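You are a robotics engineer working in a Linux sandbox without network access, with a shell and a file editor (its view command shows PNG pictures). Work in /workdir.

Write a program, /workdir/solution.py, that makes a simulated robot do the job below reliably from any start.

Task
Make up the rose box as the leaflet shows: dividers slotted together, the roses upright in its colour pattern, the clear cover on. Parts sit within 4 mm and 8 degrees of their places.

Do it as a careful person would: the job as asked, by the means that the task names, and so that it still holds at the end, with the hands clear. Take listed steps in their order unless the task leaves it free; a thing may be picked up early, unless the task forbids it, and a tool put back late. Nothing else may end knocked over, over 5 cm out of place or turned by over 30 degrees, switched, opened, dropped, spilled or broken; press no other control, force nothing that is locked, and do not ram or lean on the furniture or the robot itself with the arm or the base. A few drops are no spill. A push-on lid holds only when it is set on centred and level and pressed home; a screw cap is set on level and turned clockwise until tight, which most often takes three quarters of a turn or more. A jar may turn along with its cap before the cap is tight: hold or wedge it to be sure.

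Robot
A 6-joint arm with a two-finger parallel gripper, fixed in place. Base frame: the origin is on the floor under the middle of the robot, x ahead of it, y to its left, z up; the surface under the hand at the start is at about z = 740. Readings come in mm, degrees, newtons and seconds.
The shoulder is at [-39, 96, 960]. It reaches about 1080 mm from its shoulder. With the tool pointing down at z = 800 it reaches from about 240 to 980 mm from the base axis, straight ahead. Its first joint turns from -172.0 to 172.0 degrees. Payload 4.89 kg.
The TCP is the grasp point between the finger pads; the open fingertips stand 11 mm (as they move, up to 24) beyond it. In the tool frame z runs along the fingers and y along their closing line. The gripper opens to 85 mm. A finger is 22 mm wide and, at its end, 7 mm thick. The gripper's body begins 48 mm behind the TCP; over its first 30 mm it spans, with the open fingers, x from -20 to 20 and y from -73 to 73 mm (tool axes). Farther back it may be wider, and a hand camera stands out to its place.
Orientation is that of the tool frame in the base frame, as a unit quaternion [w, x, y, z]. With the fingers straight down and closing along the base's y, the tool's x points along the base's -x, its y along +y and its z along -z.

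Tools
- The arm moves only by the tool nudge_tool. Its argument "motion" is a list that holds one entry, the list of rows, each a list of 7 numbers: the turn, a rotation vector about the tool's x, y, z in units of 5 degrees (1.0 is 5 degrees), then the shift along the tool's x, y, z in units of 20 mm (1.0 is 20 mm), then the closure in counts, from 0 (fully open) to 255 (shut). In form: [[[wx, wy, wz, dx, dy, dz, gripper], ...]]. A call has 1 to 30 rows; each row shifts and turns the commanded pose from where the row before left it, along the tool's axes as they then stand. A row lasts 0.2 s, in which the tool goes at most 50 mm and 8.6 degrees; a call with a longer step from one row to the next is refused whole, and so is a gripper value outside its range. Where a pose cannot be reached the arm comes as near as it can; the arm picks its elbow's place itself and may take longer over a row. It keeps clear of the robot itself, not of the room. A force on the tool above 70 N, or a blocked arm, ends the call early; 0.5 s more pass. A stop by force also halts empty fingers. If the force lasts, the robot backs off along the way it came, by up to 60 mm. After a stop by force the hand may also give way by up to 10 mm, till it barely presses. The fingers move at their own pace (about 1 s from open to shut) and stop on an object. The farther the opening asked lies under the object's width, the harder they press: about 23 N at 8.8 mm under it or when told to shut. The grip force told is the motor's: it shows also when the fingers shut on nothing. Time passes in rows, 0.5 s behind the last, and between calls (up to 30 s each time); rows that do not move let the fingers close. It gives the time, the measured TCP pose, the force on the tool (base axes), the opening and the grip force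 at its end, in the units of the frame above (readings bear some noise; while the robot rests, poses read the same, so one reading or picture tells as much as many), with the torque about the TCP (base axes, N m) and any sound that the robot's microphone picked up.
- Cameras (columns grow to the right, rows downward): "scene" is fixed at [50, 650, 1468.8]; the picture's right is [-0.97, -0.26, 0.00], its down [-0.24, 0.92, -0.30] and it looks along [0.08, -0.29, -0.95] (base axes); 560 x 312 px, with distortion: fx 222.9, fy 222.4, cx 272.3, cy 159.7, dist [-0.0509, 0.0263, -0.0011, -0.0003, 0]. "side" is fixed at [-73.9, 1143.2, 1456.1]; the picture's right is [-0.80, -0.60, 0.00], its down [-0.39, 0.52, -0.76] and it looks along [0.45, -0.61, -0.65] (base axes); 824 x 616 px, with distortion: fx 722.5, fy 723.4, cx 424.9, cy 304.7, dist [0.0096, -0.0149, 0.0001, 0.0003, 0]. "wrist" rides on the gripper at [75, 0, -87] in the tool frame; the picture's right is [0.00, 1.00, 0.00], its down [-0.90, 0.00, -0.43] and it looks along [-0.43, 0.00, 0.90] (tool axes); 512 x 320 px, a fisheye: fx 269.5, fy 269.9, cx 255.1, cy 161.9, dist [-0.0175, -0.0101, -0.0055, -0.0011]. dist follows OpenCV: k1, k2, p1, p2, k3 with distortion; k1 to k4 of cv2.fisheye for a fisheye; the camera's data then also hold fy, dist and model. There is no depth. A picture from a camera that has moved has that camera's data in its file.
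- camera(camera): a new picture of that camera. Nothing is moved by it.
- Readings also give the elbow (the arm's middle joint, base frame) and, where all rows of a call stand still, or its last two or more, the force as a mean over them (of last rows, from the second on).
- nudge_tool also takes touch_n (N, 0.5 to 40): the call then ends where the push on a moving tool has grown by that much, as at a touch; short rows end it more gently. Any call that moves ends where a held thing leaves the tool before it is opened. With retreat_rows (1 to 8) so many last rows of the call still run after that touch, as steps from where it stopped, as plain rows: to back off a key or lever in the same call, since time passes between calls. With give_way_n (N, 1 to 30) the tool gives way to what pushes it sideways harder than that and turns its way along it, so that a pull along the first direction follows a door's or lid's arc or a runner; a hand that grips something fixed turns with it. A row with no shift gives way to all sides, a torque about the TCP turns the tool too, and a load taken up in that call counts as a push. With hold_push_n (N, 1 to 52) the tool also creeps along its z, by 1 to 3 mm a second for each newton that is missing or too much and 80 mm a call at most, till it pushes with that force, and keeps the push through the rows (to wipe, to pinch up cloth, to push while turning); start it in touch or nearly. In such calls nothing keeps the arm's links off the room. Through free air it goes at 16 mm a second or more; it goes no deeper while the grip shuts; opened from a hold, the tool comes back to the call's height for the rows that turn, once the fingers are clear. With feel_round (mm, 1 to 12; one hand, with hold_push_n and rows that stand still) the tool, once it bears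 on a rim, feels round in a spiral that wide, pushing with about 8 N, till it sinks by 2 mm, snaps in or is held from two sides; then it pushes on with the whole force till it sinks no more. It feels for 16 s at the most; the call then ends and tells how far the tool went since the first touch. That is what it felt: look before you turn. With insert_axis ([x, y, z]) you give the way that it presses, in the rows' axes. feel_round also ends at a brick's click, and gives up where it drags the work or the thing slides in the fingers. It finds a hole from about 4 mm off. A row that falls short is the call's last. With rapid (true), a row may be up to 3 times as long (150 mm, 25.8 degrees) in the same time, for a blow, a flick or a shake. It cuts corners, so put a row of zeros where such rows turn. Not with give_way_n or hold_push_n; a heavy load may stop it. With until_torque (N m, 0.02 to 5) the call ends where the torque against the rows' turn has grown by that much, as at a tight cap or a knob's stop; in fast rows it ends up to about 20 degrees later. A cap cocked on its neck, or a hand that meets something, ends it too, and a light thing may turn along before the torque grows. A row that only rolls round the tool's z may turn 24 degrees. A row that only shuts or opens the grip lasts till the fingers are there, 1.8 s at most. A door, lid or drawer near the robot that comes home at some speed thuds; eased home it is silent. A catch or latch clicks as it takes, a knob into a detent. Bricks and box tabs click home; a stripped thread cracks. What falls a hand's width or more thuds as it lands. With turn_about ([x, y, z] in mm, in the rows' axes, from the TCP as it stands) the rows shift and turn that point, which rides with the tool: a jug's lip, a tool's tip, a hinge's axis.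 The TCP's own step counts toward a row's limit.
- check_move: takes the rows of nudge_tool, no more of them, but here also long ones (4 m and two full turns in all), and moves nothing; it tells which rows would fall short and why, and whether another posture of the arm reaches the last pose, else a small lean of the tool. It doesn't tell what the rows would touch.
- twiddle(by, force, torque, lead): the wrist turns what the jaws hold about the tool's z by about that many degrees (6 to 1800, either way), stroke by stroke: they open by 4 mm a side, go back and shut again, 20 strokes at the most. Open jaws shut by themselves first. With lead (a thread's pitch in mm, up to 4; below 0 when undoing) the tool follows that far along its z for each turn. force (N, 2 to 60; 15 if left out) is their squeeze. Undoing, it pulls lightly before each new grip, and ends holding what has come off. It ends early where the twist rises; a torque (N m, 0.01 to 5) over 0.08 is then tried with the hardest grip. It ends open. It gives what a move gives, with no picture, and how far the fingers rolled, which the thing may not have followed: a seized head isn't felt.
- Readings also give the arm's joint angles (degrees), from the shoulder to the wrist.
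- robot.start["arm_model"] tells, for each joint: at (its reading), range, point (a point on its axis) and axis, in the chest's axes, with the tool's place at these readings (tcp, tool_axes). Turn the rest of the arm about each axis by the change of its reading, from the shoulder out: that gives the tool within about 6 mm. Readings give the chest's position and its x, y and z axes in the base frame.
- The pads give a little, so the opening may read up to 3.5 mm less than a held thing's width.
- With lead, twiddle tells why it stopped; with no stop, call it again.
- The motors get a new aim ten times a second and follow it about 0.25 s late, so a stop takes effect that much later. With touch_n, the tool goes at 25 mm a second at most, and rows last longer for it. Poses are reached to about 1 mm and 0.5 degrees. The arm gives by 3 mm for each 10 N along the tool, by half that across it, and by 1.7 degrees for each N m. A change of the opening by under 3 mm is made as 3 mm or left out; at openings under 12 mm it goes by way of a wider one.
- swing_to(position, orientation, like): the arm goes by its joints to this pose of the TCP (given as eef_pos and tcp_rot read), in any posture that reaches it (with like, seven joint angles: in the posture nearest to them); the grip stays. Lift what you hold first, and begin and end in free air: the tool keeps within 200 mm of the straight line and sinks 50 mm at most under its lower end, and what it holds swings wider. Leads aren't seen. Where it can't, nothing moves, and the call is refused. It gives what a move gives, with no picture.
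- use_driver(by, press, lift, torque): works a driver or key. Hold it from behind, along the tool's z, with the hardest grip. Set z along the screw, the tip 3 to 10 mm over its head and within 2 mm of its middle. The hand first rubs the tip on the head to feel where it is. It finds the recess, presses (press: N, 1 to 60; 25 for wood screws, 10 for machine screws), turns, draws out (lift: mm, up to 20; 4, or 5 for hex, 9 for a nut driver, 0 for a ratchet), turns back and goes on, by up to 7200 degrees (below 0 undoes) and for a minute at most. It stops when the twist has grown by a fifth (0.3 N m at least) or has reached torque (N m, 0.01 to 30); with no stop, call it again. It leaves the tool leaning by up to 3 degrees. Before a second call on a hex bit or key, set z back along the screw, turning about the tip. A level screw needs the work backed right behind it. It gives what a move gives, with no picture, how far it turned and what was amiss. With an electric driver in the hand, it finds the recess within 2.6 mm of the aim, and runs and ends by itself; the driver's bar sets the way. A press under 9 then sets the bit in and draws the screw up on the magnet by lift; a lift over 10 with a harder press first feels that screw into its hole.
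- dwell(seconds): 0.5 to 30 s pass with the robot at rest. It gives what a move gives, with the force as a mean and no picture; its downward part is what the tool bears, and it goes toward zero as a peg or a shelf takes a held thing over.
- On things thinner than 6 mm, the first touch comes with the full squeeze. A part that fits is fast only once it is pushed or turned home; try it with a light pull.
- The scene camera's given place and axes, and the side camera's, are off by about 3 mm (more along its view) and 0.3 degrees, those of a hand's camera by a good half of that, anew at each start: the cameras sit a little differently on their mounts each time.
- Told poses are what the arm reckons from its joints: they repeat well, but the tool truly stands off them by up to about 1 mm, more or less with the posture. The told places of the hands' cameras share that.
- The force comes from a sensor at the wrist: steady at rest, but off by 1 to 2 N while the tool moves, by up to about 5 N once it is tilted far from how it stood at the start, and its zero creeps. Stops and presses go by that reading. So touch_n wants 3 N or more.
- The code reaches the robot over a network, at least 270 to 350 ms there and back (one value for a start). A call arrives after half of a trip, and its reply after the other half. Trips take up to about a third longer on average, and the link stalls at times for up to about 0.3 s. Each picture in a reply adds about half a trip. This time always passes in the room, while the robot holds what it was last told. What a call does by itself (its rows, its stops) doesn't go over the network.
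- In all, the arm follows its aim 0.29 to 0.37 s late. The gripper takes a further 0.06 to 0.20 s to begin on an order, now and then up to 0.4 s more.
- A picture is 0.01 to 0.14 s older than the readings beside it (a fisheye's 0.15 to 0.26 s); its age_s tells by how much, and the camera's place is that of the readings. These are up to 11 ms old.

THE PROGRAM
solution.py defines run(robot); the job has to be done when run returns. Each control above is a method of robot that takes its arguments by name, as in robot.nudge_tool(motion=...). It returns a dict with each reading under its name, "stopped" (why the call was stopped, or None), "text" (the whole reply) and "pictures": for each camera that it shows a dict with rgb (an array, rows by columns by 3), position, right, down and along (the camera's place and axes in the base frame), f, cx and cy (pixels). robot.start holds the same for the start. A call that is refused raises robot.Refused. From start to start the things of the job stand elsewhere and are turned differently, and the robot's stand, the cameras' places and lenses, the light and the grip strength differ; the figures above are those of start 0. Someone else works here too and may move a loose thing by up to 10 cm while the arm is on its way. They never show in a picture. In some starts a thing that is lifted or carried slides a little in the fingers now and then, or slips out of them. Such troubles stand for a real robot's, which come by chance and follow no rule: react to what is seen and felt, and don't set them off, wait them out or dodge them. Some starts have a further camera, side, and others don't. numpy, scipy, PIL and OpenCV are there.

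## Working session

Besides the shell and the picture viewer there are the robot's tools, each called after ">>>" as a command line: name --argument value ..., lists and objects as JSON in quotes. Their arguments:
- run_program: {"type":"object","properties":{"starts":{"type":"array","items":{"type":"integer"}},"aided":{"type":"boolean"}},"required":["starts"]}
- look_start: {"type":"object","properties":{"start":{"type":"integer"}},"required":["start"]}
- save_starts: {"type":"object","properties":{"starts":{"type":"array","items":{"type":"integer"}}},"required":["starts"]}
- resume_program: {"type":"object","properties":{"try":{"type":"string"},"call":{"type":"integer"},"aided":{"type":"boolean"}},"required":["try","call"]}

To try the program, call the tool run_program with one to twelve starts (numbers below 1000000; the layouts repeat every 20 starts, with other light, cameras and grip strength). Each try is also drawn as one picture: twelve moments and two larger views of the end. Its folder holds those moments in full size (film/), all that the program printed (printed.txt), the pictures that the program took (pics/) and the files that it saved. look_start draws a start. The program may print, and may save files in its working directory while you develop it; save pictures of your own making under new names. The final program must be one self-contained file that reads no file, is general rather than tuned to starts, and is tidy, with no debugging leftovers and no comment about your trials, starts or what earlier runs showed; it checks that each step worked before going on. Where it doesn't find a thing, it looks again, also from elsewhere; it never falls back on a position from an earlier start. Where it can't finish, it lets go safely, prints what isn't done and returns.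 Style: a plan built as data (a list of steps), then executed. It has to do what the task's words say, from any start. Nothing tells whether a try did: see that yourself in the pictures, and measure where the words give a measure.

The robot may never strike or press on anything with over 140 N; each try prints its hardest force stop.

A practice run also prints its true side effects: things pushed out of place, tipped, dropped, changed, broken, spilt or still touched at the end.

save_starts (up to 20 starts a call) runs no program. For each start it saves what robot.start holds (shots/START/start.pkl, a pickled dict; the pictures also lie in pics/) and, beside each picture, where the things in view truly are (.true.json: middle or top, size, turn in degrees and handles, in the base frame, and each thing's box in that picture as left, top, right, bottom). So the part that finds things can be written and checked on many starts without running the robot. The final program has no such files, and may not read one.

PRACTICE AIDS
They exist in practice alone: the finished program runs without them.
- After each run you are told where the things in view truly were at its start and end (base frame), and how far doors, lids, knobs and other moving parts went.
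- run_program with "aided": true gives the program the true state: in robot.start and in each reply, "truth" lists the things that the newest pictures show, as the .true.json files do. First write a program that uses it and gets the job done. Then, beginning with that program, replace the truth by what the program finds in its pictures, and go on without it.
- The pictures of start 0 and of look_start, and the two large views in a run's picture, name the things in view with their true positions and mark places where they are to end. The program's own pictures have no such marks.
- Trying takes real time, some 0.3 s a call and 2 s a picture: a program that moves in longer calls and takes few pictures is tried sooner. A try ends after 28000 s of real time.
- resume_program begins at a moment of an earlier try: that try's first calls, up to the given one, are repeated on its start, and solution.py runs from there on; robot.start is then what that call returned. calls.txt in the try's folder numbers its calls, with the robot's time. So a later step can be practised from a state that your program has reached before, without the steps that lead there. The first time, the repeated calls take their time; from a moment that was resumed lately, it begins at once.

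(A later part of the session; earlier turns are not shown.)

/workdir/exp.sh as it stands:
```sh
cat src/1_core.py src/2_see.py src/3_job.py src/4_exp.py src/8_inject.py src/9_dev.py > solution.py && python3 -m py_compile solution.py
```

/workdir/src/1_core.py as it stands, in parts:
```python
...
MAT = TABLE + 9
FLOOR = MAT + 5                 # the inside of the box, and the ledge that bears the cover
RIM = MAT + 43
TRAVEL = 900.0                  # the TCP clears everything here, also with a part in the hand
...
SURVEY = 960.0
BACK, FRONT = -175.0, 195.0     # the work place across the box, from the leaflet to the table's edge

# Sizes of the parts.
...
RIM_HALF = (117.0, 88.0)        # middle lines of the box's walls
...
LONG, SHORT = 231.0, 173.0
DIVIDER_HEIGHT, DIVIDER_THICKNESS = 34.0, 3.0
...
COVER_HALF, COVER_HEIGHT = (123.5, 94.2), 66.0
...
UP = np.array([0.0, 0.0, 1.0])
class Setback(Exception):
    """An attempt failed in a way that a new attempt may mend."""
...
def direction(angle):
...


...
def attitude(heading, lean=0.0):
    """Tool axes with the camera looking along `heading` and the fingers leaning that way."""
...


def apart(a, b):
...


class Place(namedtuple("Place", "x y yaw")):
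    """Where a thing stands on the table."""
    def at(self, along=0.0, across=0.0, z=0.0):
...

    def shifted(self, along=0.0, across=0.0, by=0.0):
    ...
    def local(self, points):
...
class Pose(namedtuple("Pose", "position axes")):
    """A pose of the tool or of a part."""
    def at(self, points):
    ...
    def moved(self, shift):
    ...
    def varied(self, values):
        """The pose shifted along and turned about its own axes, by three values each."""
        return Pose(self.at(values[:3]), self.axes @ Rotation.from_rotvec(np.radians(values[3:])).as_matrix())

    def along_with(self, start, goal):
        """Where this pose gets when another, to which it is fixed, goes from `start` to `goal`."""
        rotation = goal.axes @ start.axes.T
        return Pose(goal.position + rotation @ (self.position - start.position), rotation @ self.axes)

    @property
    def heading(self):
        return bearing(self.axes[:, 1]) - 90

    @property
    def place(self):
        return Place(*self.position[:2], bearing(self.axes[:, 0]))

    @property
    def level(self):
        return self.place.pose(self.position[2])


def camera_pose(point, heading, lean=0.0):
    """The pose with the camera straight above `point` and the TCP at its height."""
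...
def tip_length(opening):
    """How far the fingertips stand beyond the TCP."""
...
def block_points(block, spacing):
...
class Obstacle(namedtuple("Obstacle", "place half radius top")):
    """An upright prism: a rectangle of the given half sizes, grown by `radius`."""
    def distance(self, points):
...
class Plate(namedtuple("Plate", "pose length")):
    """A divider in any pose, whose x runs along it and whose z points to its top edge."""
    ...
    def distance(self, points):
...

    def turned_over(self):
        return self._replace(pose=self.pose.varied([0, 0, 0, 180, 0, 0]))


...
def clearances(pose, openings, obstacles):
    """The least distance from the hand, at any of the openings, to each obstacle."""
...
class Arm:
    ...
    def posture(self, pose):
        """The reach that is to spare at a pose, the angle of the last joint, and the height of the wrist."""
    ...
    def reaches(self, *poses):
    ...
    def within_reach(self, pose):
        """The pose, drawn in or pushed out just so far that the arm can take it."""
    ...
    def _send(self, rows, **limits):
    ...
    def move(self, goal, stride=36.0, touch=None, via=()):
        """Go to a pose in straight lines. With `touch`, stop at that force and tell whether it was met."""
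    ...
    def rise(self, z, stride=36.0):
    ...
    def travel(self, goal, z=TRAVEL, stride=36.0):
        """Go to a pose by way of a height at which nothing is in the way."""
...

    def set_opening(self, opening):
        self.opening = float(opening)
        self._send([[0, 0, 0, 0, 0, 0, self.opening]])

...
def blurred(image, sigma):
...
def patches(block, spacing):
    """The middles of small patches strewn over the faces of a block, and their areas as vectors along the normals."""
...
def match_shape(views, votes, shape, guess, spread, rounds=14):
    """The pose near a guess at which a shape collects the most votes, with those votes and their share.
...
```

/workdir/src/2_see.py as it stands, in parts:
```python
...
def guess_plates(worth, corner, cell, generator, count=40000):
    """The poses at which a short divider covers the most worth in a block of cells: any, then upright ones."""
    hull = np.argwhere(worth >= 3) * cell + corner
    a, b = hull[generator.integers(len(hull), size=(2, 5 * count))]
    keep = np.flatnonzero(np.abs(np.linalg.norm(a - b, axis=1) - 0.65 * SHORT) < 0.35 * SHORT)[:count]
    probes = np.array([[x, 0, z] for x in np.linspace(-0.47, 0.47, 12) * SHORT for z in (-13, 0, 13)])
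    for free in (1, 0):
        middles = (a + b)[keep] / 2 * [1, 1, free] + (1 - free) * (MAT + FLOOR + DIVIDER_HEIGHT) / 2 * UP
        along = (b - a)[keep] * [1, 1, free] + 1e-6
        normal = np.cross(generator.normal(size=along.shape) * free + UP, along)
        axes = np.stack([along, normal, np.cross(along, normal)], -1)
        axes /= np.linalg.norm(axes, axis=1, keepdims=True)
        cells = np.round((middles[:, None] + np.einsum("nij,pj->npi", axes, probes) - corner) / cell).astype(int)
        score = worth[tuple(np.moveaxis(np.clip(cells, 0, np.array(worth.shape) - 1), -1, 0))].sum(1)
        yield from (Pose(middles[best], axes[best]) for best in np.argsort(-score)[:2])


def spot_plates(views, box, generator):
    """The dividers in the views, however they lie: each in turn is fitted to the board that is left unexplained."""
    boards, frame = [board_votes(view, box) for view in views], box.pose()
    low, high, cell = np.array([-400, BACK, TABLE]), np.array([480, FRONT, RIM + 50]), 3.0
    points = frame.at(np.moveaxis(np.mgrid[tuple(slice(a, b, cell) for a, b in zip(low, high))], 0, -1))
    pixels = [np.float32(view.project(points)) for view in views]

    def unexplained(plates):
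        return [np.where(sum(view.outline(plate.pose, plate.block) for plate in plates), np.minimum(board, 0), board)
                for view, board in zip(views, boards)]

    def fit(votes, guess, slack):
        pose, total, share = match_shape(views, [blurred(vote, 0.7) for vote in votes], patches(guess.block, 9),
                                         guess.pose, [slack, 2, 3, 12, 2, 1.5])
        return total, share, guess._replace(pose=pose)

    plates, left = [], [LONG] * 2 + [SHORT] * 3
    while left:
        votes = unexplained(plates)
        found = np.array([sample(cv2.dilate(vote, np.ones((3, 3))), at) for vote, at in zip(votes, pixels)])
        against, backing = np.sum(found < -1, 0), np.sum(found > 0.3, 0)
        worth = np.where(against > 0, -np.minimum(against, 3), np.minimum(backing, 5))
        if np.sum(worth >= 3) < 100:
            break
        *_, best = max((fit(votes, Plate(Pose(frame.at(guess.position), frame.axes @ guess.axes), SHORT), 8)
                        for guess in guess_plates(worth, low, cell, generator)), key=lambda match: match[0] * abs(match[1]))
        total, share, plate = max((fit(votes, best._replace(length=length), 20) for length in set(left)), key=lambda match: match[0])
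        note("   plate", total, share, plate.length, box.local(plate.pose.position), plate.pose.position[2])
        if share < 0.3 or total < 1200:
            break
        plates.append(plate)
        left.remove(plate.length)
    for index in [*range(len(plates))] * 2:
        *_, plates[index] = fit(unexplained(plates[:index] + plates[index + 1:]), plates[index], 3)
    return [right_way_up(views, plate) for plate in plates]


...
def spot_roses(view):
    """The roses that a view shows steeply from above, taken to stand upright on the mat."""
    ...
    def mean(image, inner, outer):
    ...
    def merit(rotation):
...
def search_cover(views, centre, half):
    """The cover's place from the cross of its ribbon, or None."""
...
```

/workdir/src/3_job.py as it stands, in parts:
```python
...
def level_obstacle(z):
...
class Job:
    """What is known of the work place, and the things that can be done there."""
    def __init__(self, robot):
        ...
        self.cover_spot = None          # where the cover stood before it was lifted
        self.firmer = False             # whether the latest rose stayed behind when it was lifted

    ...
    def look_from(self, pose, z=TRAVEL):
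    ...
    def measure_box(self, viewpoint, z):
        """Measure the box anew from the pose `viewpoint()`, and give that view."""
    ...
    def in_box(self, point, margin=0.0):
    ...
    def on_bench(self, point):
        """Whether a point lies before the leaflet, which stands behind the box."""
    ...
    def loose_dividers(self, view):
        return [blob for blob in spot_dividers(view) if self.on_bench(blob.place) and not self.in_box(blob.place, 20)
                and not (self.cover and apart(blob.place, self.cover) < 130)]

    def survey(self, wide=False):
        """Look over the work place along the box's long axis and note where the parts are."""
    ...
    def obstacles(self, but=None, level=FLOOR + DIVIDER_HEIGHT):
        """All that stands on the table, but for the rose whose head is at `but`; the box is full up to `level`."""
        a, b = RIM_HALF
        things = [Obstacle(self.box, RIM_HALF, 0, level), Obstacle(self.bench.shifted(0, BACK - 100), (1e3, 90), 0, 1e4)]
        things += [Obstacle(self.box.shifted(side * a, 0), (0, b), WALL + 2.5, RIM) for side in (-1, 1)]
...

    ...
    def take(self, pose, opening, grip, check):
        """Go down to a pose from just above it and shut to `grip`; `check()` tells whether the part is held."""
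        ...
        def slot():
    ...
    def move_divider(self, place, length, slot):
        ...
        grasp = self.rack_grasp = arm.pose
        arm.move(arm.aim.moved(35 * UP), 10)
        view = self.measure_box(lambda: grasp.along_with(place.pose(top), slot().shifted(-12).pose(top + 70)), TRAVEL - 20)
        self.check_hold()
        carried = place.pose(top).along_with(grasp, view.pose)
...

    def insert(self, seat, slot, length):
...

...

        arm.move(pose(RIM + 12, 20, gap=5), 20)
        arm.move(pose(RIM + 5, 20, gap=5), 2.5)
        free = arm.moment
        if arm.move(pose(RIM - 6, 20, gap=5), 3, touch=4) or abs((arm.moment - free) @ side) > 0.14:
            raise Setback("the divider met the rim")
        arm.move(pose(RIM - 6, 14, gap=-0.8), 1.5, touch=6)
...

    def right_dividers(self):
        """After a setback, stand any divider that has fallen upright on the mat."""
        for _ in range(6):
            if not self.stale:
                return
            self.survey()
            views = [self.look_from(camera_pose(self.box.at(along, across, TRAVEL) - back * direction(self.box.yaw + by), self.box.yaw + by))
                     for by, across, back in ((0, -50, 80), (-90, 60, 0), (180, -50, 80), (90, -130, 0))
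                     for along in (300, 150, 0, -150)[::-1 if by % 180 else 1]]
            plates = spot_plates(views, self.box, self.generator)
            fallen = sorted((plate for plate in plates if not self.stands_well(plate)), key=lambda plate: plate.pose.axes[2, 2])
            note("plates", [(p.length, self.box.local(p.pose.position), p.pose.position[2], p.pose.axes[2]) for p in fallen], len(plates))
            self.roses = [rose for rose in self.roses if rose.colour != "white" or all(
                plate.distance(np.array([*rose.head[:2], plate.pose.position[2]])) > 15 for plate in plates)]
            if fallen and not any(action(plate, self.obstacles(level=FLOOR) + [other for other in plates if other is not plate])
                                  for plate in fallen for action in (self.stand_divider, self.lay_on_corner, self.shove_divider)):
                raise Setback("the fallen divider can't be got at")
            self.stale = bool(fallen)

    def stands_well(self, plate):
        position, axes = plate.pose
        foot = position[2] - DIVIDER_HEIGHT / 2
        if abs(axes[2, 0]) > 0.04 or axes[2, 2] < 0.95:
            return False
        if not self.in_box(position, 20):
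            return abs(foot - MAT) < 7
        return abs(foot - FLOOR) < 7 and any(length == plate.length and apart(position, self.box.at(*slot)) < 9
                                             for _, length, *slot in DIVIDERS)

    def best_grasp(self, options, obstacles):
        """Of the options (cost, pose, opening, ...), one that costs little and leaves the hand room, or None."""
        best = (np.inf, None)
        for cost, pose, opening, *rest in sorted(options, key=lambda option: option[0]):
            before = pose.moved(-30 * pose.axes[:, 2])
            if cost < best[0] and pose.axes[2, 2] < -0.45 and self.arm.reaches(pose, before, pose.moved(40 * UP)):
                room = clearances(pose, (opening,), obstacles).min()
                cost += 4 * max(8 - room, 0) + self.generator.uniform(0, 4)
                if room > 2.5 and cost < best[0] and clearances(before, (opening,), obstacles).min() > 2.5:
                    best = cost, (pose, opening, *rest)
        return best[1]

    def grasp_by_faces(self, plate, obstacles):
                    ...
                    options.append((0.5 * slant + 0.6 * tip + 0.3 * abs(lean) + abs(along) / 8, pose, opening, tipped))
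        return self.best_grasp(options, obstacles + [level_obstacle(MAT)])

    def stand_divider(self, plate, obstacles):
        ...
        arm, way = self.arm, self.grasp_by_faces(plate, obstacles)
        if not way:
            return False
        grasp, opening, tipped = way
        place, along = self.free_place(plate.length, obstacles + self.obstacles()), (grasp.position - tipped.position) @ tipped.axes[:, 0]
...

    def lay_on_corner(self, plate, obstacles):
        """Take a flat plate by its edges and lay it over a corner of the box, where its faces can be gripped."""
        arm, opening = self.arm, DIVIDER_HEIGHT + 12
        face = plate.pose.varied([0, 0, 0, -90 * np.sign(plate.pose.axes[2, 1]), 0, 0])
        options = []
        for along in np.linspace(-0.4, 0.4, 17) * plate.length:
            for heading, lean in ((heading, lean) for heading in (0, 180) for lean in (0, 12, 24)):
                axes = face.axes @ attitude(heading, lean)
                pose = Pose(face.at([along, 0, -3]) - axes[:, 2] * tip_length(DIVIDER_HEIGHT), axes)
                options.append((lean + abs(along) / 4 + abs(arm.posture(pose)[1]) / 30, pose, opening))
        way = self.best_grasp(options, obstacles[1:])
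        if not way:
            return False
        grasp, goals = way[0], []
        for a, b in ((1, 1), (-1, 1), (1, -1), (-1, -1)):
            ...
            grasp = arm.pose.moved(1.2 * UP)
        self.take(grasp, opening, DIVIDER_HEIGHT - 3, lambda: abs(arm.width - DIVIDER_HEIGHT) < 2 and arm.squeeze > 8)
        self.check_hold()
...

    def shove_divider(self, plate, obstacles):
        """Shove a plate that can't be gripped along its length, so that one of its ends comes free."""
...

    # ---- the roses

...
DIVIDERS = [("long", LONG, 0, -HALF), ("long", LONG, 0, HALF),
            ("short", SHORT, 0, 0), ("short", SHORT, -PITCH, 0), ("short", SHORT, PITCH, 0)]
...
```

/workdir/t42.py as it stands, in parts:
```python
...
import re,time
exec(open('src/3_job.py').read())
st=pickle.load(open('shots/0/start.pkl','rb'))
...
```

```bash
cd /workdir && python3 - <<'E'
s=open('src/1_core.py').read()
s=s.replace('''    @property
    def moment(self):
        return np.array(self.reading["moment"], float)

''','')
s=s.replace('''    def set_opening(self, opening):''','''    def drag(self, shift, push):
        """Bear on what lies under the fingertips with the force `push`, and move by `shift`."""
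        step = [0, 0, 0, *self.aim.axes.T @ shift / 200, self.opening]
        self._send([[0, 0, 0, 0, 0, 0, self.opening]] * 4 + [step] * 10, hold_push_n=push)
        self.aim = self.pose

    def set_opening(self, opening):''')
s=s.replace('''BACK, FRONT = -175.0, 195.0     # the work place across the box, from the leaflet to the table's edge
''','''BACK, FRONT = -185.0, 195.0     # across the box: how far the parts may lie from it
LEAFLET = -240.0
''')
s=s.replace('''    def turned_over(self):''','''    @property
    def upright(self):
        """Whether it stands level on the mat or in the box."""
        (pitch, _, rise), foot = self.pose.axes[2], self.pose.position[2] - DIVIDER_HEIGHT / 2
        return abs(pitch) < 0.04 and abs(rise) > 0.95 and MAT - 7 < foot < FLOOR + 4

    def turned_over(self):''')
open('src/1_core.py','w').write(s)

s=open('src/2_see.py').read()
s=s.replace('''        *_, best = max((fit(votes, Plate(Pose(frame.at(guess.position), frame.axes @ guess.axes), SHORT), 8)
                        for guess in guess_plates(worth, low, cell, generator)), key=lambda match: match[0] * abs(match[1]))
''','''        matches = [fit(votes, Plate(Pose(frame.at(guess.position), frame.axes @ guess.axes), SHORT), 8)
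                   for guess in guess_plates(worth, low, cell, generator)]
        *_, best = max(matches, key=lambda match: match[0] * abs(match[1]) * (1 + 9 * match[2].upright * (match[1] > 0.5)))
''').replace('"""The dividers in the views, however they lie: each in turn is fitted to the board that is left unexplained."""','''"""The dividers in the views, however they lie.

    Each in turn is fitted to the board that is left unexplained, the upright ones first.
    """''')
open('src/2_see.py','w').write(s)

s=open('src/3_job.py').read()
s=s.replace('''        arm.move(pose(RIM + 12, 20, gap=5), 20)
        arm.move(pose(RIM + 5, 20, gap=5), 2.5)
        free = arm.moment
        if arm.move(pose(RIM - 6, 20, gap=5), 3, touch=4) or abs((arm.moment - free) @ side) > 0.14:
''','''        arm.move(pose(RIM + 6, 20, gap=5), 20)
        if arm.move(pose(RIM - 6, 20, gap=5), 3, touch=4):
''')
s=s.replace("Obstacle(self.bench.shifted(0, BACK - 100), (1e3, 90), 0, 1e4)","Obstacle(self.bench.shifted(0, LEAFLET - 100), (250, 100), 0, 1e4)")
s=s.replace("and not (self.cover and apart(blob.place, self.cover) < 130)]","and not (self.cover and np.all(np.abs(self.cover.local(blob.place)) < np.add(COVER_HALF, 10)))]")
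s=s.replace('''        arm.move(arm.aim.moved(35 * UP), 10)
        view = self.measure_box(''','''        arm.move(arm.aim.moved(35 * UP), 10)
        arm.travel(arm.within_reach(grasp.along_with(place.pose(top), slot()._replace(yaw=place.yaw).pose(top + 70))), TRAVEL - 20)
        view = self.measure_box(''')
s=s.replace("        self.firmer = False             #","        self.vain = None                # the way of righting a divider that was last tried in vain\n        self.firmer = False             #")
a=s.index('    def right_dividers'); b=s.index('    def best_grasp')
s=s[:a]+'''    def right_dividers(self):
        """After a setback, stand any divider that has fallen upright on the mat."""
        for _ in range(8):
            if not self.stale:
                return
            plates = self.find_plates()
            fallen = sorted((plate for plate in plates if not self.stands_well(plate)), key=lambda plate: plate.pose.axes[2, 2])
            note("plates", [(p.length, self.box.local(p.pose.position), p.pose.position[2], p.pose.axes[2]) for p in fallen], len(plates))
            if fallen:
                self.right_one(fallen, plates)
                self.stale = True
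        raise Setback("the fallen divider doesn't come to stand")

    def find_plates(self):
        """All dividers, however they lie, from views all round."""
        self.survey()
        box = self.box
        views = [self.look_from(camera_pose(box.at(along, across, TRAVEL) - back * direction(box.yaw + by), box.yaw + by))
                 for by, across, back in ((0, -50, 80), (-90, 60, 0), (180, -50, 80), (90, -130, 0))
                 for along in (300, 150, 0, -150)[::-1 if by % 180 else 1]]
        plates = spot_plates(views, box, self.generator)
        self.roses = [rose for rose in self.roses if rose.colour != "white" or all(
            plate.distance(np.array([*rose.head[:2], plate.pose.position[2]])) > 15 for plate in plates)]
        lone = [plate.pose.place for plate in plates
                if all(other is plate or apart(other.pose.position, plate.pose.position) > 60 for other in plates)]
        self.dividers = [place for place in lone if not self.in_box(place)] + self.dividers
        return plates

    def stands_well(self, plate):
        position = plate.pose.position
        return plate.upright and (not self.in_box(position, 20) or any(
            length == plate.length and apart(position, self.box.at(*slot)) < 9 for _, length, *slot in DIVIDERS))

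    def right_one(self, fallen, plates):
        """Bring one of the fallen plates a step nearer to standing, in another way than the one that failed last."""
        actions = sorted((self.stand_divider, self.lay_on_corner, self.drag_divider), key=lambda action: action == self.vain)
        for plate in fallen:
            for self.vain in actions:
                if self.vain(plate, self.obstacles(level=MAT - 20) + [other for other in plates if other is not plate]):
                    self.vain = None
                    return
        raise Setback("the fallen divider can't be got at")

'''+s[b:]
s=s.replace("return self.best_grasp(options, obstacles + [level_obstacle(MAT)])","return self.best_grasp(options, obstacles + [level_obstacle(MAT), Obstacle(self.box, RIM_HALF, 0, FLOOR)])")
a=s.index('        face = plate.pose.varied([0, 0, 0, -90'); b=s.index('        if not way:\n            return False\n        grasp, goals')
s=s[:a]+'''        face = plate.pose.varied([0, 0, 0, -90 * np.sign(plate.pose.axes[2, 1]), 0, 0])
        slope = np.degrees(np.arctan2(face.axes[2, 1], face.axes[2, 2]))
        face, options = face.varied([0, 0, 0, -slope / 2, 0, 0]), []
        depth = 4.5 + DIVIDER_HEIGHT / 2 * abs(np.sin(np.radians(slope / 2)))
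        for along in np.linspace(-0.45, 0.45, 19) * plate.length if abs(slope) < 50 else ():
            for heading, lean in ((heading, lean) for heading in (0, 180) for lean in (0, 12, 24)):
                axes = face.axes @ attitude(heading, lean)
                pose = Pose(face.at([along, 0, -depth]) - axes[:, 2] * tip_length(DIVIDER_HEIGHT), axes)
                options.append((lean + abs(along) / 4 + abs(arm.posture(pose)[1]) / 30, pose, opening))
        way = self.best_grasp(options, obstacles)
'''+s[b:]
s=s.replace("arm, opening = self.arm, DIVIDER_HEIGHT + 12","arm, opening = self.arm, DIVIDER_HEIGHT + 9")
s=s.replace("self.take(grasp, opening, DIVIDER_HEIGHT - 3, lambda: abs(arm.width - DIVIDER_HEIGHT) < 2 and arm.squeeze > 8)","self.take(grasp, opening, DIVIDER_HEIGHT - 5, lambda: abs(arm.width - DIVIDER_HEIGHT) < 3)")
a=s.index('    def shove_divider'); b=s.index('    # ---- the roses')
s=s[:a]+'''    def drag_divider(self, plate, obstacles):
        """Put the fingertips on a plate that can't be gripped and drag it to where it has more room."""
        arm, place, points = self.arm, plate.pose.place, plate.pose.at(block_points(plate.block, 6))

        def crowding(shift):
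            room = [np.min([thing.distance(points + part * shift) for thing in obstacles], 0) for part in (0.3, 0.65, 1)]
            astray = max(abs(self.box.local(plate.pose.position + shift)[1] - 20) - 140, 0)
            return np.mean(np.maximum(12 - np.array(room), 0) ** 3) + astray / 2 + self.generator.uniform(0, 2)

        shift = min((length * direction(place.yaw + by) for by, length in ((0, 38), (180, 38), (90, 18), (-90, 18))), key=crowding)
        options = []
        for along, up in ((along, up) for along in (0, -20, 20, -45, 45) for up in (0, -8, 8)):
            for heading, lean in ((place.yaw + by, lean) for by in (0, 180) for lean in (0, 20)):
                axes = attitude(heading, lean)
                pose = Pose(plate.pose.at([along, 0, up]) + (1.5 + lean / 5) * UP - axes[:, 2] * tip_length(0), axes)
                if arm.reaches(pose.moved(shift)) and clearances(pose.moved(shift), (0,), obstacles).min() > 1:
                    options.append((lean + abs(along) / 5 + abs(up) / 2 + abs(arm.posture(pose)[1]) / 30, pose, 0))
        way = self.best_grasp(options, obstacles)
        if not way:
            return False
        pose, arm.opening = way
        note("  drag", pose.position, self.box.local(self.box.at() + shift))
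        arm.travel(pose.moved(35 * UP))
        arm.move(pose.moved(-6 * UP), 3, touch=3)
        arm.drag(shift, 4)
        arm.rise(TRAVEL, 15)
        return True

'''+s[b:]
open('src/3_job.py','w').write(s)
s=open('src/1_core.py').read()
s=s.replace('''    @property
    def squeeze(self):
        return self.reading["finger_force"]

''','')
open('src/1_core.py','w').write(s)
E
cat > t43.py <<'E'
# dry-run of the righting logic on a recorded round of views: t43.py run round
from t42 import *
class Stop(Exception): pass
def rounds(r):
    vs=views(r); txt=open(f'runs/{r}/dev.txt').read()
    out=[]
    for m in re.finditer(r'#(\d+) picture wrist\n(?:   (?:plate|notch).*\n)+plates',txt):
        k=int(m.group(1)); box=Place(*map(float,re.findall(r'box P\((.*?)\)',txt[:m.start()])[-1].split(',')))
        prev=[v for v in vs if v.log['n']<=k]; out.append((box,prev[-16:],prev[-21:-16]))
    return out
for arg in sys.argv[1:]:
    r,i=arg.split(':'); box,use,sv=rounds(r)[int(i)]
    class R: start=st; Refused=Exception
    j=Job(R); j.box=j.bench=box; j.views=sv
    seen=[(apart(rose.head,view.position),rose) for view in sv for rose in spot_roses(view) if j.on_bench(rose.head)]
    for _,rose in sorted(seen,key=lambda e:e[0]):
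        if all(apart(rose.head,o.head)>32 for o in j.roses): j.roses.append(rose)
    j.cover=search_cover(sv,box,650)
    it=iter(use); j.survey=lambda:None; j.look_from=lambda *a:next(it)
    keep=note
    def note(*a):
        if a[0].strip() not in('plate','notch','free'): keep(*a)
    P=j.find_plates(); F=sorted((p for p in P if not j.stands_well(p)),key=lambda p:p.pose.axes[2,2])
    print(arg,len(P),[(p.length,box.local(p.pose.position),round(p.pose.position[2]),p.pose.axes[2]) for p in F])
    def stop(*a,**k): print('   go',j.vain.__name__,box.local(a[0].position),'slant %.0f'%np.degrees(np.arccos(-a[0].axes[2,2]))); raise Stop
    j.arm.travel=stop
    try: F and j.right_one(F,P)
    except Stop: pass
    except Setback as e: print('   ',e)
    note=keep
E
(python3 t43.py 024_start143:0 024_start143:2 024_start144:0 > /tmp/a.txt 2>&1 &  python3 t43.py 024_start147:0 024_start149:0 024_start151:0 > /tmp/b.txt 2>&1; wait); cat /tmp/a.txt /tmp/b.txt | sed 's/np.float64//g; s/array//g' | cut -c1-170
```

```text
   plate 55605.37727563998 0.9767318675599316 231.0 [ 284.14 -108.38] 764.1691361547764
   plate 14730.631038653773 0.8883532716338401 173.0 [286.55 -15.12] 767.0308832927157
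   plate 12561.50230089125 0.8560672271850146 173.0 [285.82 -67.53] 768.5821283298823
   plate 11714.41664960525 0.82550732439372 173.0 [285.72 -40.93] 767.2451144658502
   plate 1530.1468194402087 0.599424362391862 231.0 [287.5 -93.7] 763.0990215938325
   notch 0.010603700445069655
   notch 9.930662869911977
024_start143:0 5 [(231.0, ([ 284.98, -111.04]), 763, ([0.  , 1.  , 0.01]))]
  drag [536.74 710.29 788.87] [ -0. -18.]
   go drag_divider [ 284.98 -111.04] slant 0
   plate 48848.15039174371 0.9804942130709328 231.0 [ 323.35 -109.71] 762.8751803041475
   plate 12825.421501306904 0.8546772307114566 173.0 [286.36 -67.4 ] 769.4092234871334
   plate 14706.214714233232 0.883413530671458 173.0 [286.34 -15.06] 767.2072187794859
   plate 11864.374849045089 0.8288750283317158 173.0 [286.34 -40.66] 767.4582310793563
   plate 4113.356591265265 0.7159983764347 231.0 [287.19 -92.9 ] 765.1831624555649
   notch -0.001009541365725418
   notch 7.879693598906723
024_start143:2 5 [(231.0, ([ 323.87, -111.94]), 763, ([0.  , 1.  , 0.01]))]
  drag [537.84 749.07 789.07] [  0.03 -18.  ]
   go drag_divider [ 323.87 -111.94] slant 0
   plate 16162.070172376276 0.7896559217388983 231.0 [283.55 -91.18] 766.3595565758317
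   plate 14005.12930544001 0.849595504301058 173.0 [286.72 -13.37] 766.6020077448492
   plate 41313.91074572977 0.8926089890266086 231.0 [-101.1  -107.23] 755.4592905415849
   plate 11494.00591975035 0.8167213679242069 173.0 [286.94 -65.74] 767.4538050168273
   plate 10498.020750951266 0.7389961946707525 173.0 [286.8  -39.03] 767.0942111423988
   notch 8.313362500893293
   notch 0.03278583626302456
024_start144:0 5 [(231.0, ([-101.11, -107.23]), 756, ([-0.02,  0.96,  0.26]))]
  corners [((-0.6427876096865394), -1, 1), ((-0.5566703992264193), 1, -1)]
   go lay_on_corner [-159.59 -113.92] slant 8
   plate 13089.535032141765 0.779488040618438 173.0 [287.04 -15.18] 767.9826561650732
   plate 11698.850686415342 0.7661663518020649 173.0 [285.55 -67.9 ] 768.9736032982348
   plate 14339.83236847166 0.7167356189851473 231.0 [283.88 -93.45] 768.366623861841
   plate 10584.716218667872 0.7054984972877977 173.0 [285.62 -41.07] 768.1778614108239
   plate 42200.5534166117 0.9781291084924209 231.0 [-100.52 -148.48] 750.4245640918587
   notch 0.004352400852568154
   notch 4.05609350751289
024_start147:0 5 [(231.0, ([-100.53, -148.45]), 750, ([ 0.04,  0.95, -0.31]))]
  corners [((-0.6427876096865393), -1, 1), ((-0.5566703992264194), 1, -1), ((-0.6427876096865394), -1, -1)]
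   go lay_on_corner [ -43.98 -149.92] slant 9
   plate 17371.25016463664 0.855096743684654 231.0 [ 286.78 -119.94] 766.7750864155587
   plate 11827.527183707602 0.7927288122783906 173.0 [287.65 -41.34] 767.3220960479825
   plate 11783.922340200144 0.7628675527984035 173.0 [285.82 -68.71] 769.8958333836454
   plate 22772.466768850725 0.6622976804250306 231.0 [298.45  82.84] 763.7919718920909
   plate 12081.308697159326 0.82465664350193 173.0 [271.34 -93.97] 768.2608000736357
024_start149:0 5 [(231.0, ([298.46,  82.83]), 764, ([ 0.02, -0.66,  0.75]))]
  corners [((-0.6427876096865394), -1, 1), ((-0.6427876096865393), -1, -1)]
   go lay_on_corner [371.65  25.1 ] slant 24
   plate 26827.91159497285 0.9027909065631817 231.0 [ 2.4  28.89] 772.4361303384786
   plate 11910.811185717157 0.8169739252544713 173.0 [287.08 -43.58] 766.812060618711
   plate 20841.69875784935 0.7797764336295533 231.0 [ -3.09 -27.88] 772.3519113498862
   plate 10388.315422800319 0.6792333712035921 173.0 [286.05 -70.35] 767.0877327363321
   plate 43824.52554527482 0.9577440807870884 173.0 [ 18.86 -11.36] 791.6642507331217
   notch 5.3740340278035
   notch -0.016053949798283673
024_start151:0 5 [(173.0, ([ 18.87, -11.36]), 792, ([-0.03,  1.  ,  0.03]))]
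  corners [((-0.5566703992264194), 1, 1), ((-0.6427876096865393), -1, 1), ((-0.5566703992264193), 1, -1)]
   go lay_on_corner [34.65 15.92] slant 26
```

```bash
cd /workdir && python3 - <<'E'
s=open('src/2_see.py').read()
s=s.replace('''        yield from (Pose(middles[best], axes[best]) for best in np.argsort(-score)[:2])
''','''        for _ in range(2 if free else 4):
            best = score.argmax()
            yield Pose(middles[best], axes[best])
            score[np.linalg.norm((middles - middles[best]) @ axes[best] / [60, 9, 9], axis=1) < 1] = -999
''')
s=s.replace('''        *_, best = max(matches, key=lambda match: match[0] * abs(match[1]) * (1 + 9 * match[2].upright * (match[1] > 0.5)))
        total, share, plate = max((fit(votes, best._replace(length=length), 20) for length in set(left)), key=lambda match: match[0])
''','''        *_, best = max(matches, key=lambda match: (match[2].upright and match[1] > 0.6, merit(match)))
        total, share, plate = max((fit(votes, best._replace(length=length), 20) for length in set(left)), key=merit)
''')
s=s.replace('''    plates, left = [], [LONG] * 2 + [SHORT] * 3
''','''    def merit(match):
        return match[0] * abs(match[1])

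    plates, left = [], [LONG] * 2 + [SHORT] * 3
''')
open('src/2_see.py','w').write(s)
s=open('src/3_job.py').read()
s=s.replace('''            astray = max(abs(self.box.local(plate.pose.position + shift)[1] - 20) - 140, 0)
''','''            goal = plate.pose.position + shift
            astray = max(abs(self.box.local(goal)[1] - 20) - 140, 0) + max(apart(goal, arm.base) - 780, 0)
''')
open('src/3_job.py','w').write(s)
E
sed -i 's/^    keep=note/    keep=globals().setdefault("NOTE",note)/' t43.py
(python3 t43.py 024_start143:0 024_start143:1 024_start143:2  > /tmp/a.txt 2>&1 &  python3 t43.py 024_start149:0 024_start149:3 024_start148:1 > /tmp/b.txt 2>&1; wait); cat /tmp/a.txt /tmp/b.txt | sed 's/np.float64//g; s/array//g; s/\(\.[0-9][0-9]\)[0-9]*/\1/g' | grep -v notch | cut -c1-170
```

```text
   plate 14728.49 0.88 173.0 [286.55 -15.12] 767.03
   plate 12441.86 0.84 173.0 [286.97 -67.51] 768.43
   plate 11718.04 0.82 173.0 [285.68 -40.95] 767.26
   plate 55603.92 0.97 231.0 [ 284.14 -108.36] 764.17
   plate -2622.94 -0.26 231.0 [-116.38   24.94] 770.15
024_start143:0 4 [(231.0, ([ 284.14, -108.38]), 764, ([-0.  ,  0.99, -0.12]))]
  corners [((-0.64), 1, 1), ((-0.55), 1, -1)]
   go lay_on_corner [ 283.91 -105.57] slant 3
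   plate 56542.14 0.98 231.0 [ 285.65 -108.24] 765.44
   plate 14610.79 0.88 173.0 [286.65 -15.2 ] 766.93
   plate 12604.60 0.86 173.0 [286.15 -67.72] 769.54
   plate 11933.45 0.85 173.0 [284.87 -40.9 ] 767.41
   plate -2810.66 -0.28 231.0 [-116.41   25.12] 769.61
024_start143:1 4 [(231.0, ([ 285.63, -108.24]), 765, ([ 0.01, -0.99, -0.14]))]
  corners [((-0.64), 1, 1), ((-0.55), 1, -1)]
   go lay_on_corner [ 296.77 -104.81] slant 4
   plate 12825.51 0.85 173.0 [286.35 -67.39] 769.40
   plate 11861.06 0.82 173.0 [286.37 -40.66] 767.47
   plate 14741.30 0.87 173.0 [285.51 -14.97] 767.17
   plate 48851.74 0.98 231.0 [ 323.34 -109.78] 762.85
   plate 4119.86 0.71 231.0 [287.25 -92.89] 765.15
024_start143:2 5 [(231.0, ([ 323.86, -111.94]), 763, ([0.  , 1.  , 0.01]))]
  drag [537.84 749.06 789.05] [  0.03 -18.  ]
   go drag_divider [ 323.86 -111.94] slant 0
   plate 17371.25 0.85 231.0 [ 286.78 -119.94] 766.77
   plate 14788.50 0.78 231.0 [287.6  -93.96] 767.03
   plate 11827.52 0.79 173.0 [287.65 -41.34] 767.32
   plate 11101.96 0.75 173.0 [285.77 -68.63] 768.52
   plate 22440.82 0.89 173.0 [272.44  97.14] 761.83
024_start149:0 5 [(173.0, ([272.42,  97.15]), 762, ([ 0.01, -0.71,  0.7 ]))]
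    the fallen divider can't be got at
   plate 16823.65 0.82 231.0 [287.18 -93.4 ] 768.09
   plate 15677.65 0.82 231.0 [ 288.08 -119.32] 767.13
   plate 11922.06 0.79 173.0 [284.87 -40.65] 767.95
   plate 11728.67 0.77 173.0 [285.09 -67.84] 768.19
   plate 22654.26 0.89 173.0 [273.85  95.99] 763.10
024_start149:3 5 [(173.0, ([273.84,  95.96]), 763, ([0.01, 0.68, 0.73]))]
    the fallen divider can't be got at
   plate 17667.08 0.80 231.0 [-154.29  -11.07] 766.39
   plate 16685.53 0.84 231.0 [288.33 -93.36] 765.54
   plate 13453.83 0.80 173.0 [285.71 -15.06] 766.50
   plate 11422.15 0.81 173.0 [286.81 -67.97] 767.90
   plate 11553.98 0.80 173.0 [284.4  -40.94] 766.91
024_start148:1 5 []
```

```bash
cd /workdir && python3 - <<'E'
s=open('src/2_see.py').read()
s=s.replace('''    def fit(votes, guess, slack):
        pose, total, share = match_shape(views, [blurred(vote, 0.7) for vote in votes], patches(guess.block, 9),
                                         guess.pose, [slack, 2, 3, 12, 2, 1.5])
''','''    def fit(votes, guess, slack, free=False):
        tilts = (12, 2) if free or not guess.upright else (0, 0)
        pose, total, share = match_shape(views, [blurred(vote, 0.7) for vote in votes], patches(guess.block, 9),
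                                         guess.pose, [slack, 2, 2, *tilts, 1.5])
''').replace("plates[index], 3)\n","plates[index], 3, free=True)\n")
open('src/2_see.py','w').write(s)
E
cat > f43.sh <<'E'
sed 's/np.float64//g; s/array//g; s/\(\.[0-9][0-9]\)[0-9]*/\1/g' | grep -v notch | cut -c1-170
E
(python3 t43.py 024_start143:0 024_start143:1 024_start151:0  > /tmp/a.txt 2>&1 &  python3 t43.py 024_start149:0 024_start144:0 024_start148:0 > /tmp/b.txt 2>&1; wait); cat /tmp/a.txt /tmp/b.txt | sh f43.sh | awk '/^   plate/{printf "%d/%s/%d@%s ", $2,$3,$4,$(NF-1); next}{print}'
```

```text
14710/0.88/173@-15.11] 12370/0.82/173@-67.42] 11661/0.81/173@-40.98] 55741/0.98/231@-108.68] -2781/-0.26/231@24.81] 024_start143:0 4 [(231.0, ([ 285.06, -108.66]), 764, ([-0.01, -0.99, -0.12]))]
  corners [((-0.64), 1, 1), ((-0.55), 1, -1)]
   go lay_on_corner [ 285.67 -105.9 ] slant 3
56544/0.98/231@-108.22] 14638/0.88/173@-15.23] 12602/0.86/173@-67.72] 11967/0.84/173@-40.94] -4464/-0.41/231@25.43] 024_start143:1 4 [(231.0, ([ 285.63, -108.25]), 765, ([ 0.01, -0.99, -0.14]))]
  corners [((-0.64), 1, 1), ((-0.55), 1, -1)]
   go lay_on_corner [ 285.23 -104.99] slant 4
26716/0.89/231@28.85] 19621/0.67/231@-28.11] 11691/0.78/173@-43.82] 10282/0.66/173@-70.38] 3593/0.91/173@-86.63] 024_start151:0 5 [(173.0, ([ 15.57, -86.61]), 774, ([0., 0., 1.]))]
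  free ((112.92), Place(x=(388.3), y=(586.2), yaw=(180.65)))
  stand -7.64 18.0 0.20 Place(x=(388.3), y=(586.2), yaw=(180.65))
   go stand_divider [  7.73 -86.62] slant 0
17349/0.84/231@] 18341/0.90/173@96.49] 14691/0.77/231@-93.96] 11854/0.78/173@-41.45] 11101/0.75/173@-68.63] 024_start149:0 5 [(173.0, ([272.44,  97.12]), 762, ([ 0.01, -0.71,  0.7 ]))]
    the fallen divider can't be got at
15182/0.85/231@-105.42] 13932/0.83/173@] 16241/0.79/231@-91.24] 11210/0.78/173@-65.72] 10352/0.71/173@] 024_start144:0 5 [(231.0, ([-102.97, -107.19]), 755, ([ 0.01, -0.97,  0.24]))]
  corners [((-0.64), -1, 1), ((-0.55), 1, -1)]
   go lay_on_corner [-149.55 -113.12] slant 7
17029/0.86/231@-93.26] 13380/0.78/173@-15.13] 11773/0.82/173@-67.94] 11190/0.76/173@-40.95] -1882/-0.16/231@22.91] 024_start148:0 4 []
```

```bash
cd /workdir && sed -i 's/^        \*_, best = max(matches, key=lambda match: (match\[2\].upright/        note("   cands", *["%d\/%.2f@%s"%(m[0],m[1],np.r_[box.local(m[2].pose.position),m[2].pose.position[2],10*m[2].pose.axes[2]].round().astype(int)) for m in matches])\n&/' src/2_see.py && (python3 t43.py 024_start143:0  > /tmp/a.txt 2>&1 &  python3 t43.py 024_start148:0 > /tmp/b.txt 2>&1; wait); cat /tmp/a.txt /tmp/b.txt | grep cands | tr -s ' ' | cut -c1-250
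```

```text
 cands 46036/0.98@[ 258 -108 767 0 -10 -1] 46073/0.98@[ 257 -108 767 0 -10 -1] 18737/0.98@[269 -96 784 0 0 10] 12371/0.83@[287 -67 769 0 0 10] 11603/0.82@[285 -41 767 0 0 10] 14712/0.89@[286 -15 767 0 0 10]
 cands 46201/0.97@[ 258 -107 768 0 10 1] 46204/0.97@[ 258 -107 768 0 10 1] 18774/0.97@[266 -96 783 0 0 10] 12371/0.83@[287 -67 769 0 0 10] 11603/0.82@[285 -41 767 0 0 10] 18775/0.97@[266 -96 783 0 0 10]
 cands 46078/0.98@[ 257 -108 767 0 -10 -1] 46076/0.98@[ 257 -108 767 0 -10 -1] 18775/0.97@[266 -96 783 0 0 10] 11659/0.81@[285 -41 767 0 0 10] 18737/0.98@[269 -96 784 0 0 10] 18736/0.98@[269 -96 784 0 0 10]
 cands 16040/0.98@[ 268 -100 783 0 2 10] 46205/0.97@[ 258 -107 768 0 10 1] 18775/0.97@[266 -96 783 0 0 10] 18775/0.97@[266 -96 783 0 0 10] 18775/0.97@[266 -96 783 0 0 10] 18737/0.98@[269 -96 784 0 0 10]
 cands 763/0.57@[ 283 -126 745 -1 0 10] 1355/0.76@[313 -93 762 0 2 -10] 897/0.55@[309 -94 769 0 0 10] 3217/0.83@[-117 3 772 0 0 10] 2670/0.82@[117 3 773 0 0 10] 870/0.49@[312 -94 769 0 0 10]
 cands 12474/0.70@[280 -93 765 0 1 10] 25919/0.97@[-28 -22 794 2 0 10] 14258/0.89@[268 -93 766 0 0 10] 12296/0.79@[286 -68 769 0 0 10] 11190/0.76@[285 -41 768 0 0 10] 13379/0.78@[286 -15 767 0 0 10]
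 cands 26148/0.97@[-37 -21 795 -2 0 10] 11726/0.82@[287 -68 768 0 0 10] 11563/0.78@[286 -68 768 0 0 10] 13382/0.78@[286 -15 767 0 0 10] 11153/0.76@[286 -41 768 0 0 10] 17242/0.64@[ 8 -27 787 0 0 10]
 cands 25920/0.97@[-28 -22 794 2 0 10] 11773/0.82@[286 -68 767 0 0 10] 11153/0.76@[286 -41 768 0 0 10] 11560/0.78@[286 -68 768 0 0 10] 18629/0.69@[-34 -21 793 0 0 10] 4462/0.87@[-117 -3 773 0 0 10]
 cands 25919/0.97@[-28 -22 794 2 0 10] 25920/0.97@[-28 -22 794 2 0 10] 11190/0.76@[285 -41 768 0 0 10] 4556/0.87@[-116 -3 772 0 0 10] 18520/0.68@[-35 -20 793 0 0 10] 11191/0.76@[285 -41 768 0 0 10]
 cands 25919/0.97@[-28 -22 794 2 0 10] 26151/0.98@[-37 -21 795 -2 0 10] 18629/0.69@[-34 -21 793 0 0 10] 4461/0.87@[-117 -3 773 0 0 10] 3248/0.88@[117 3 773 0 0 10] -891/-0.31@[-394 -21 784 0 0 10]
```

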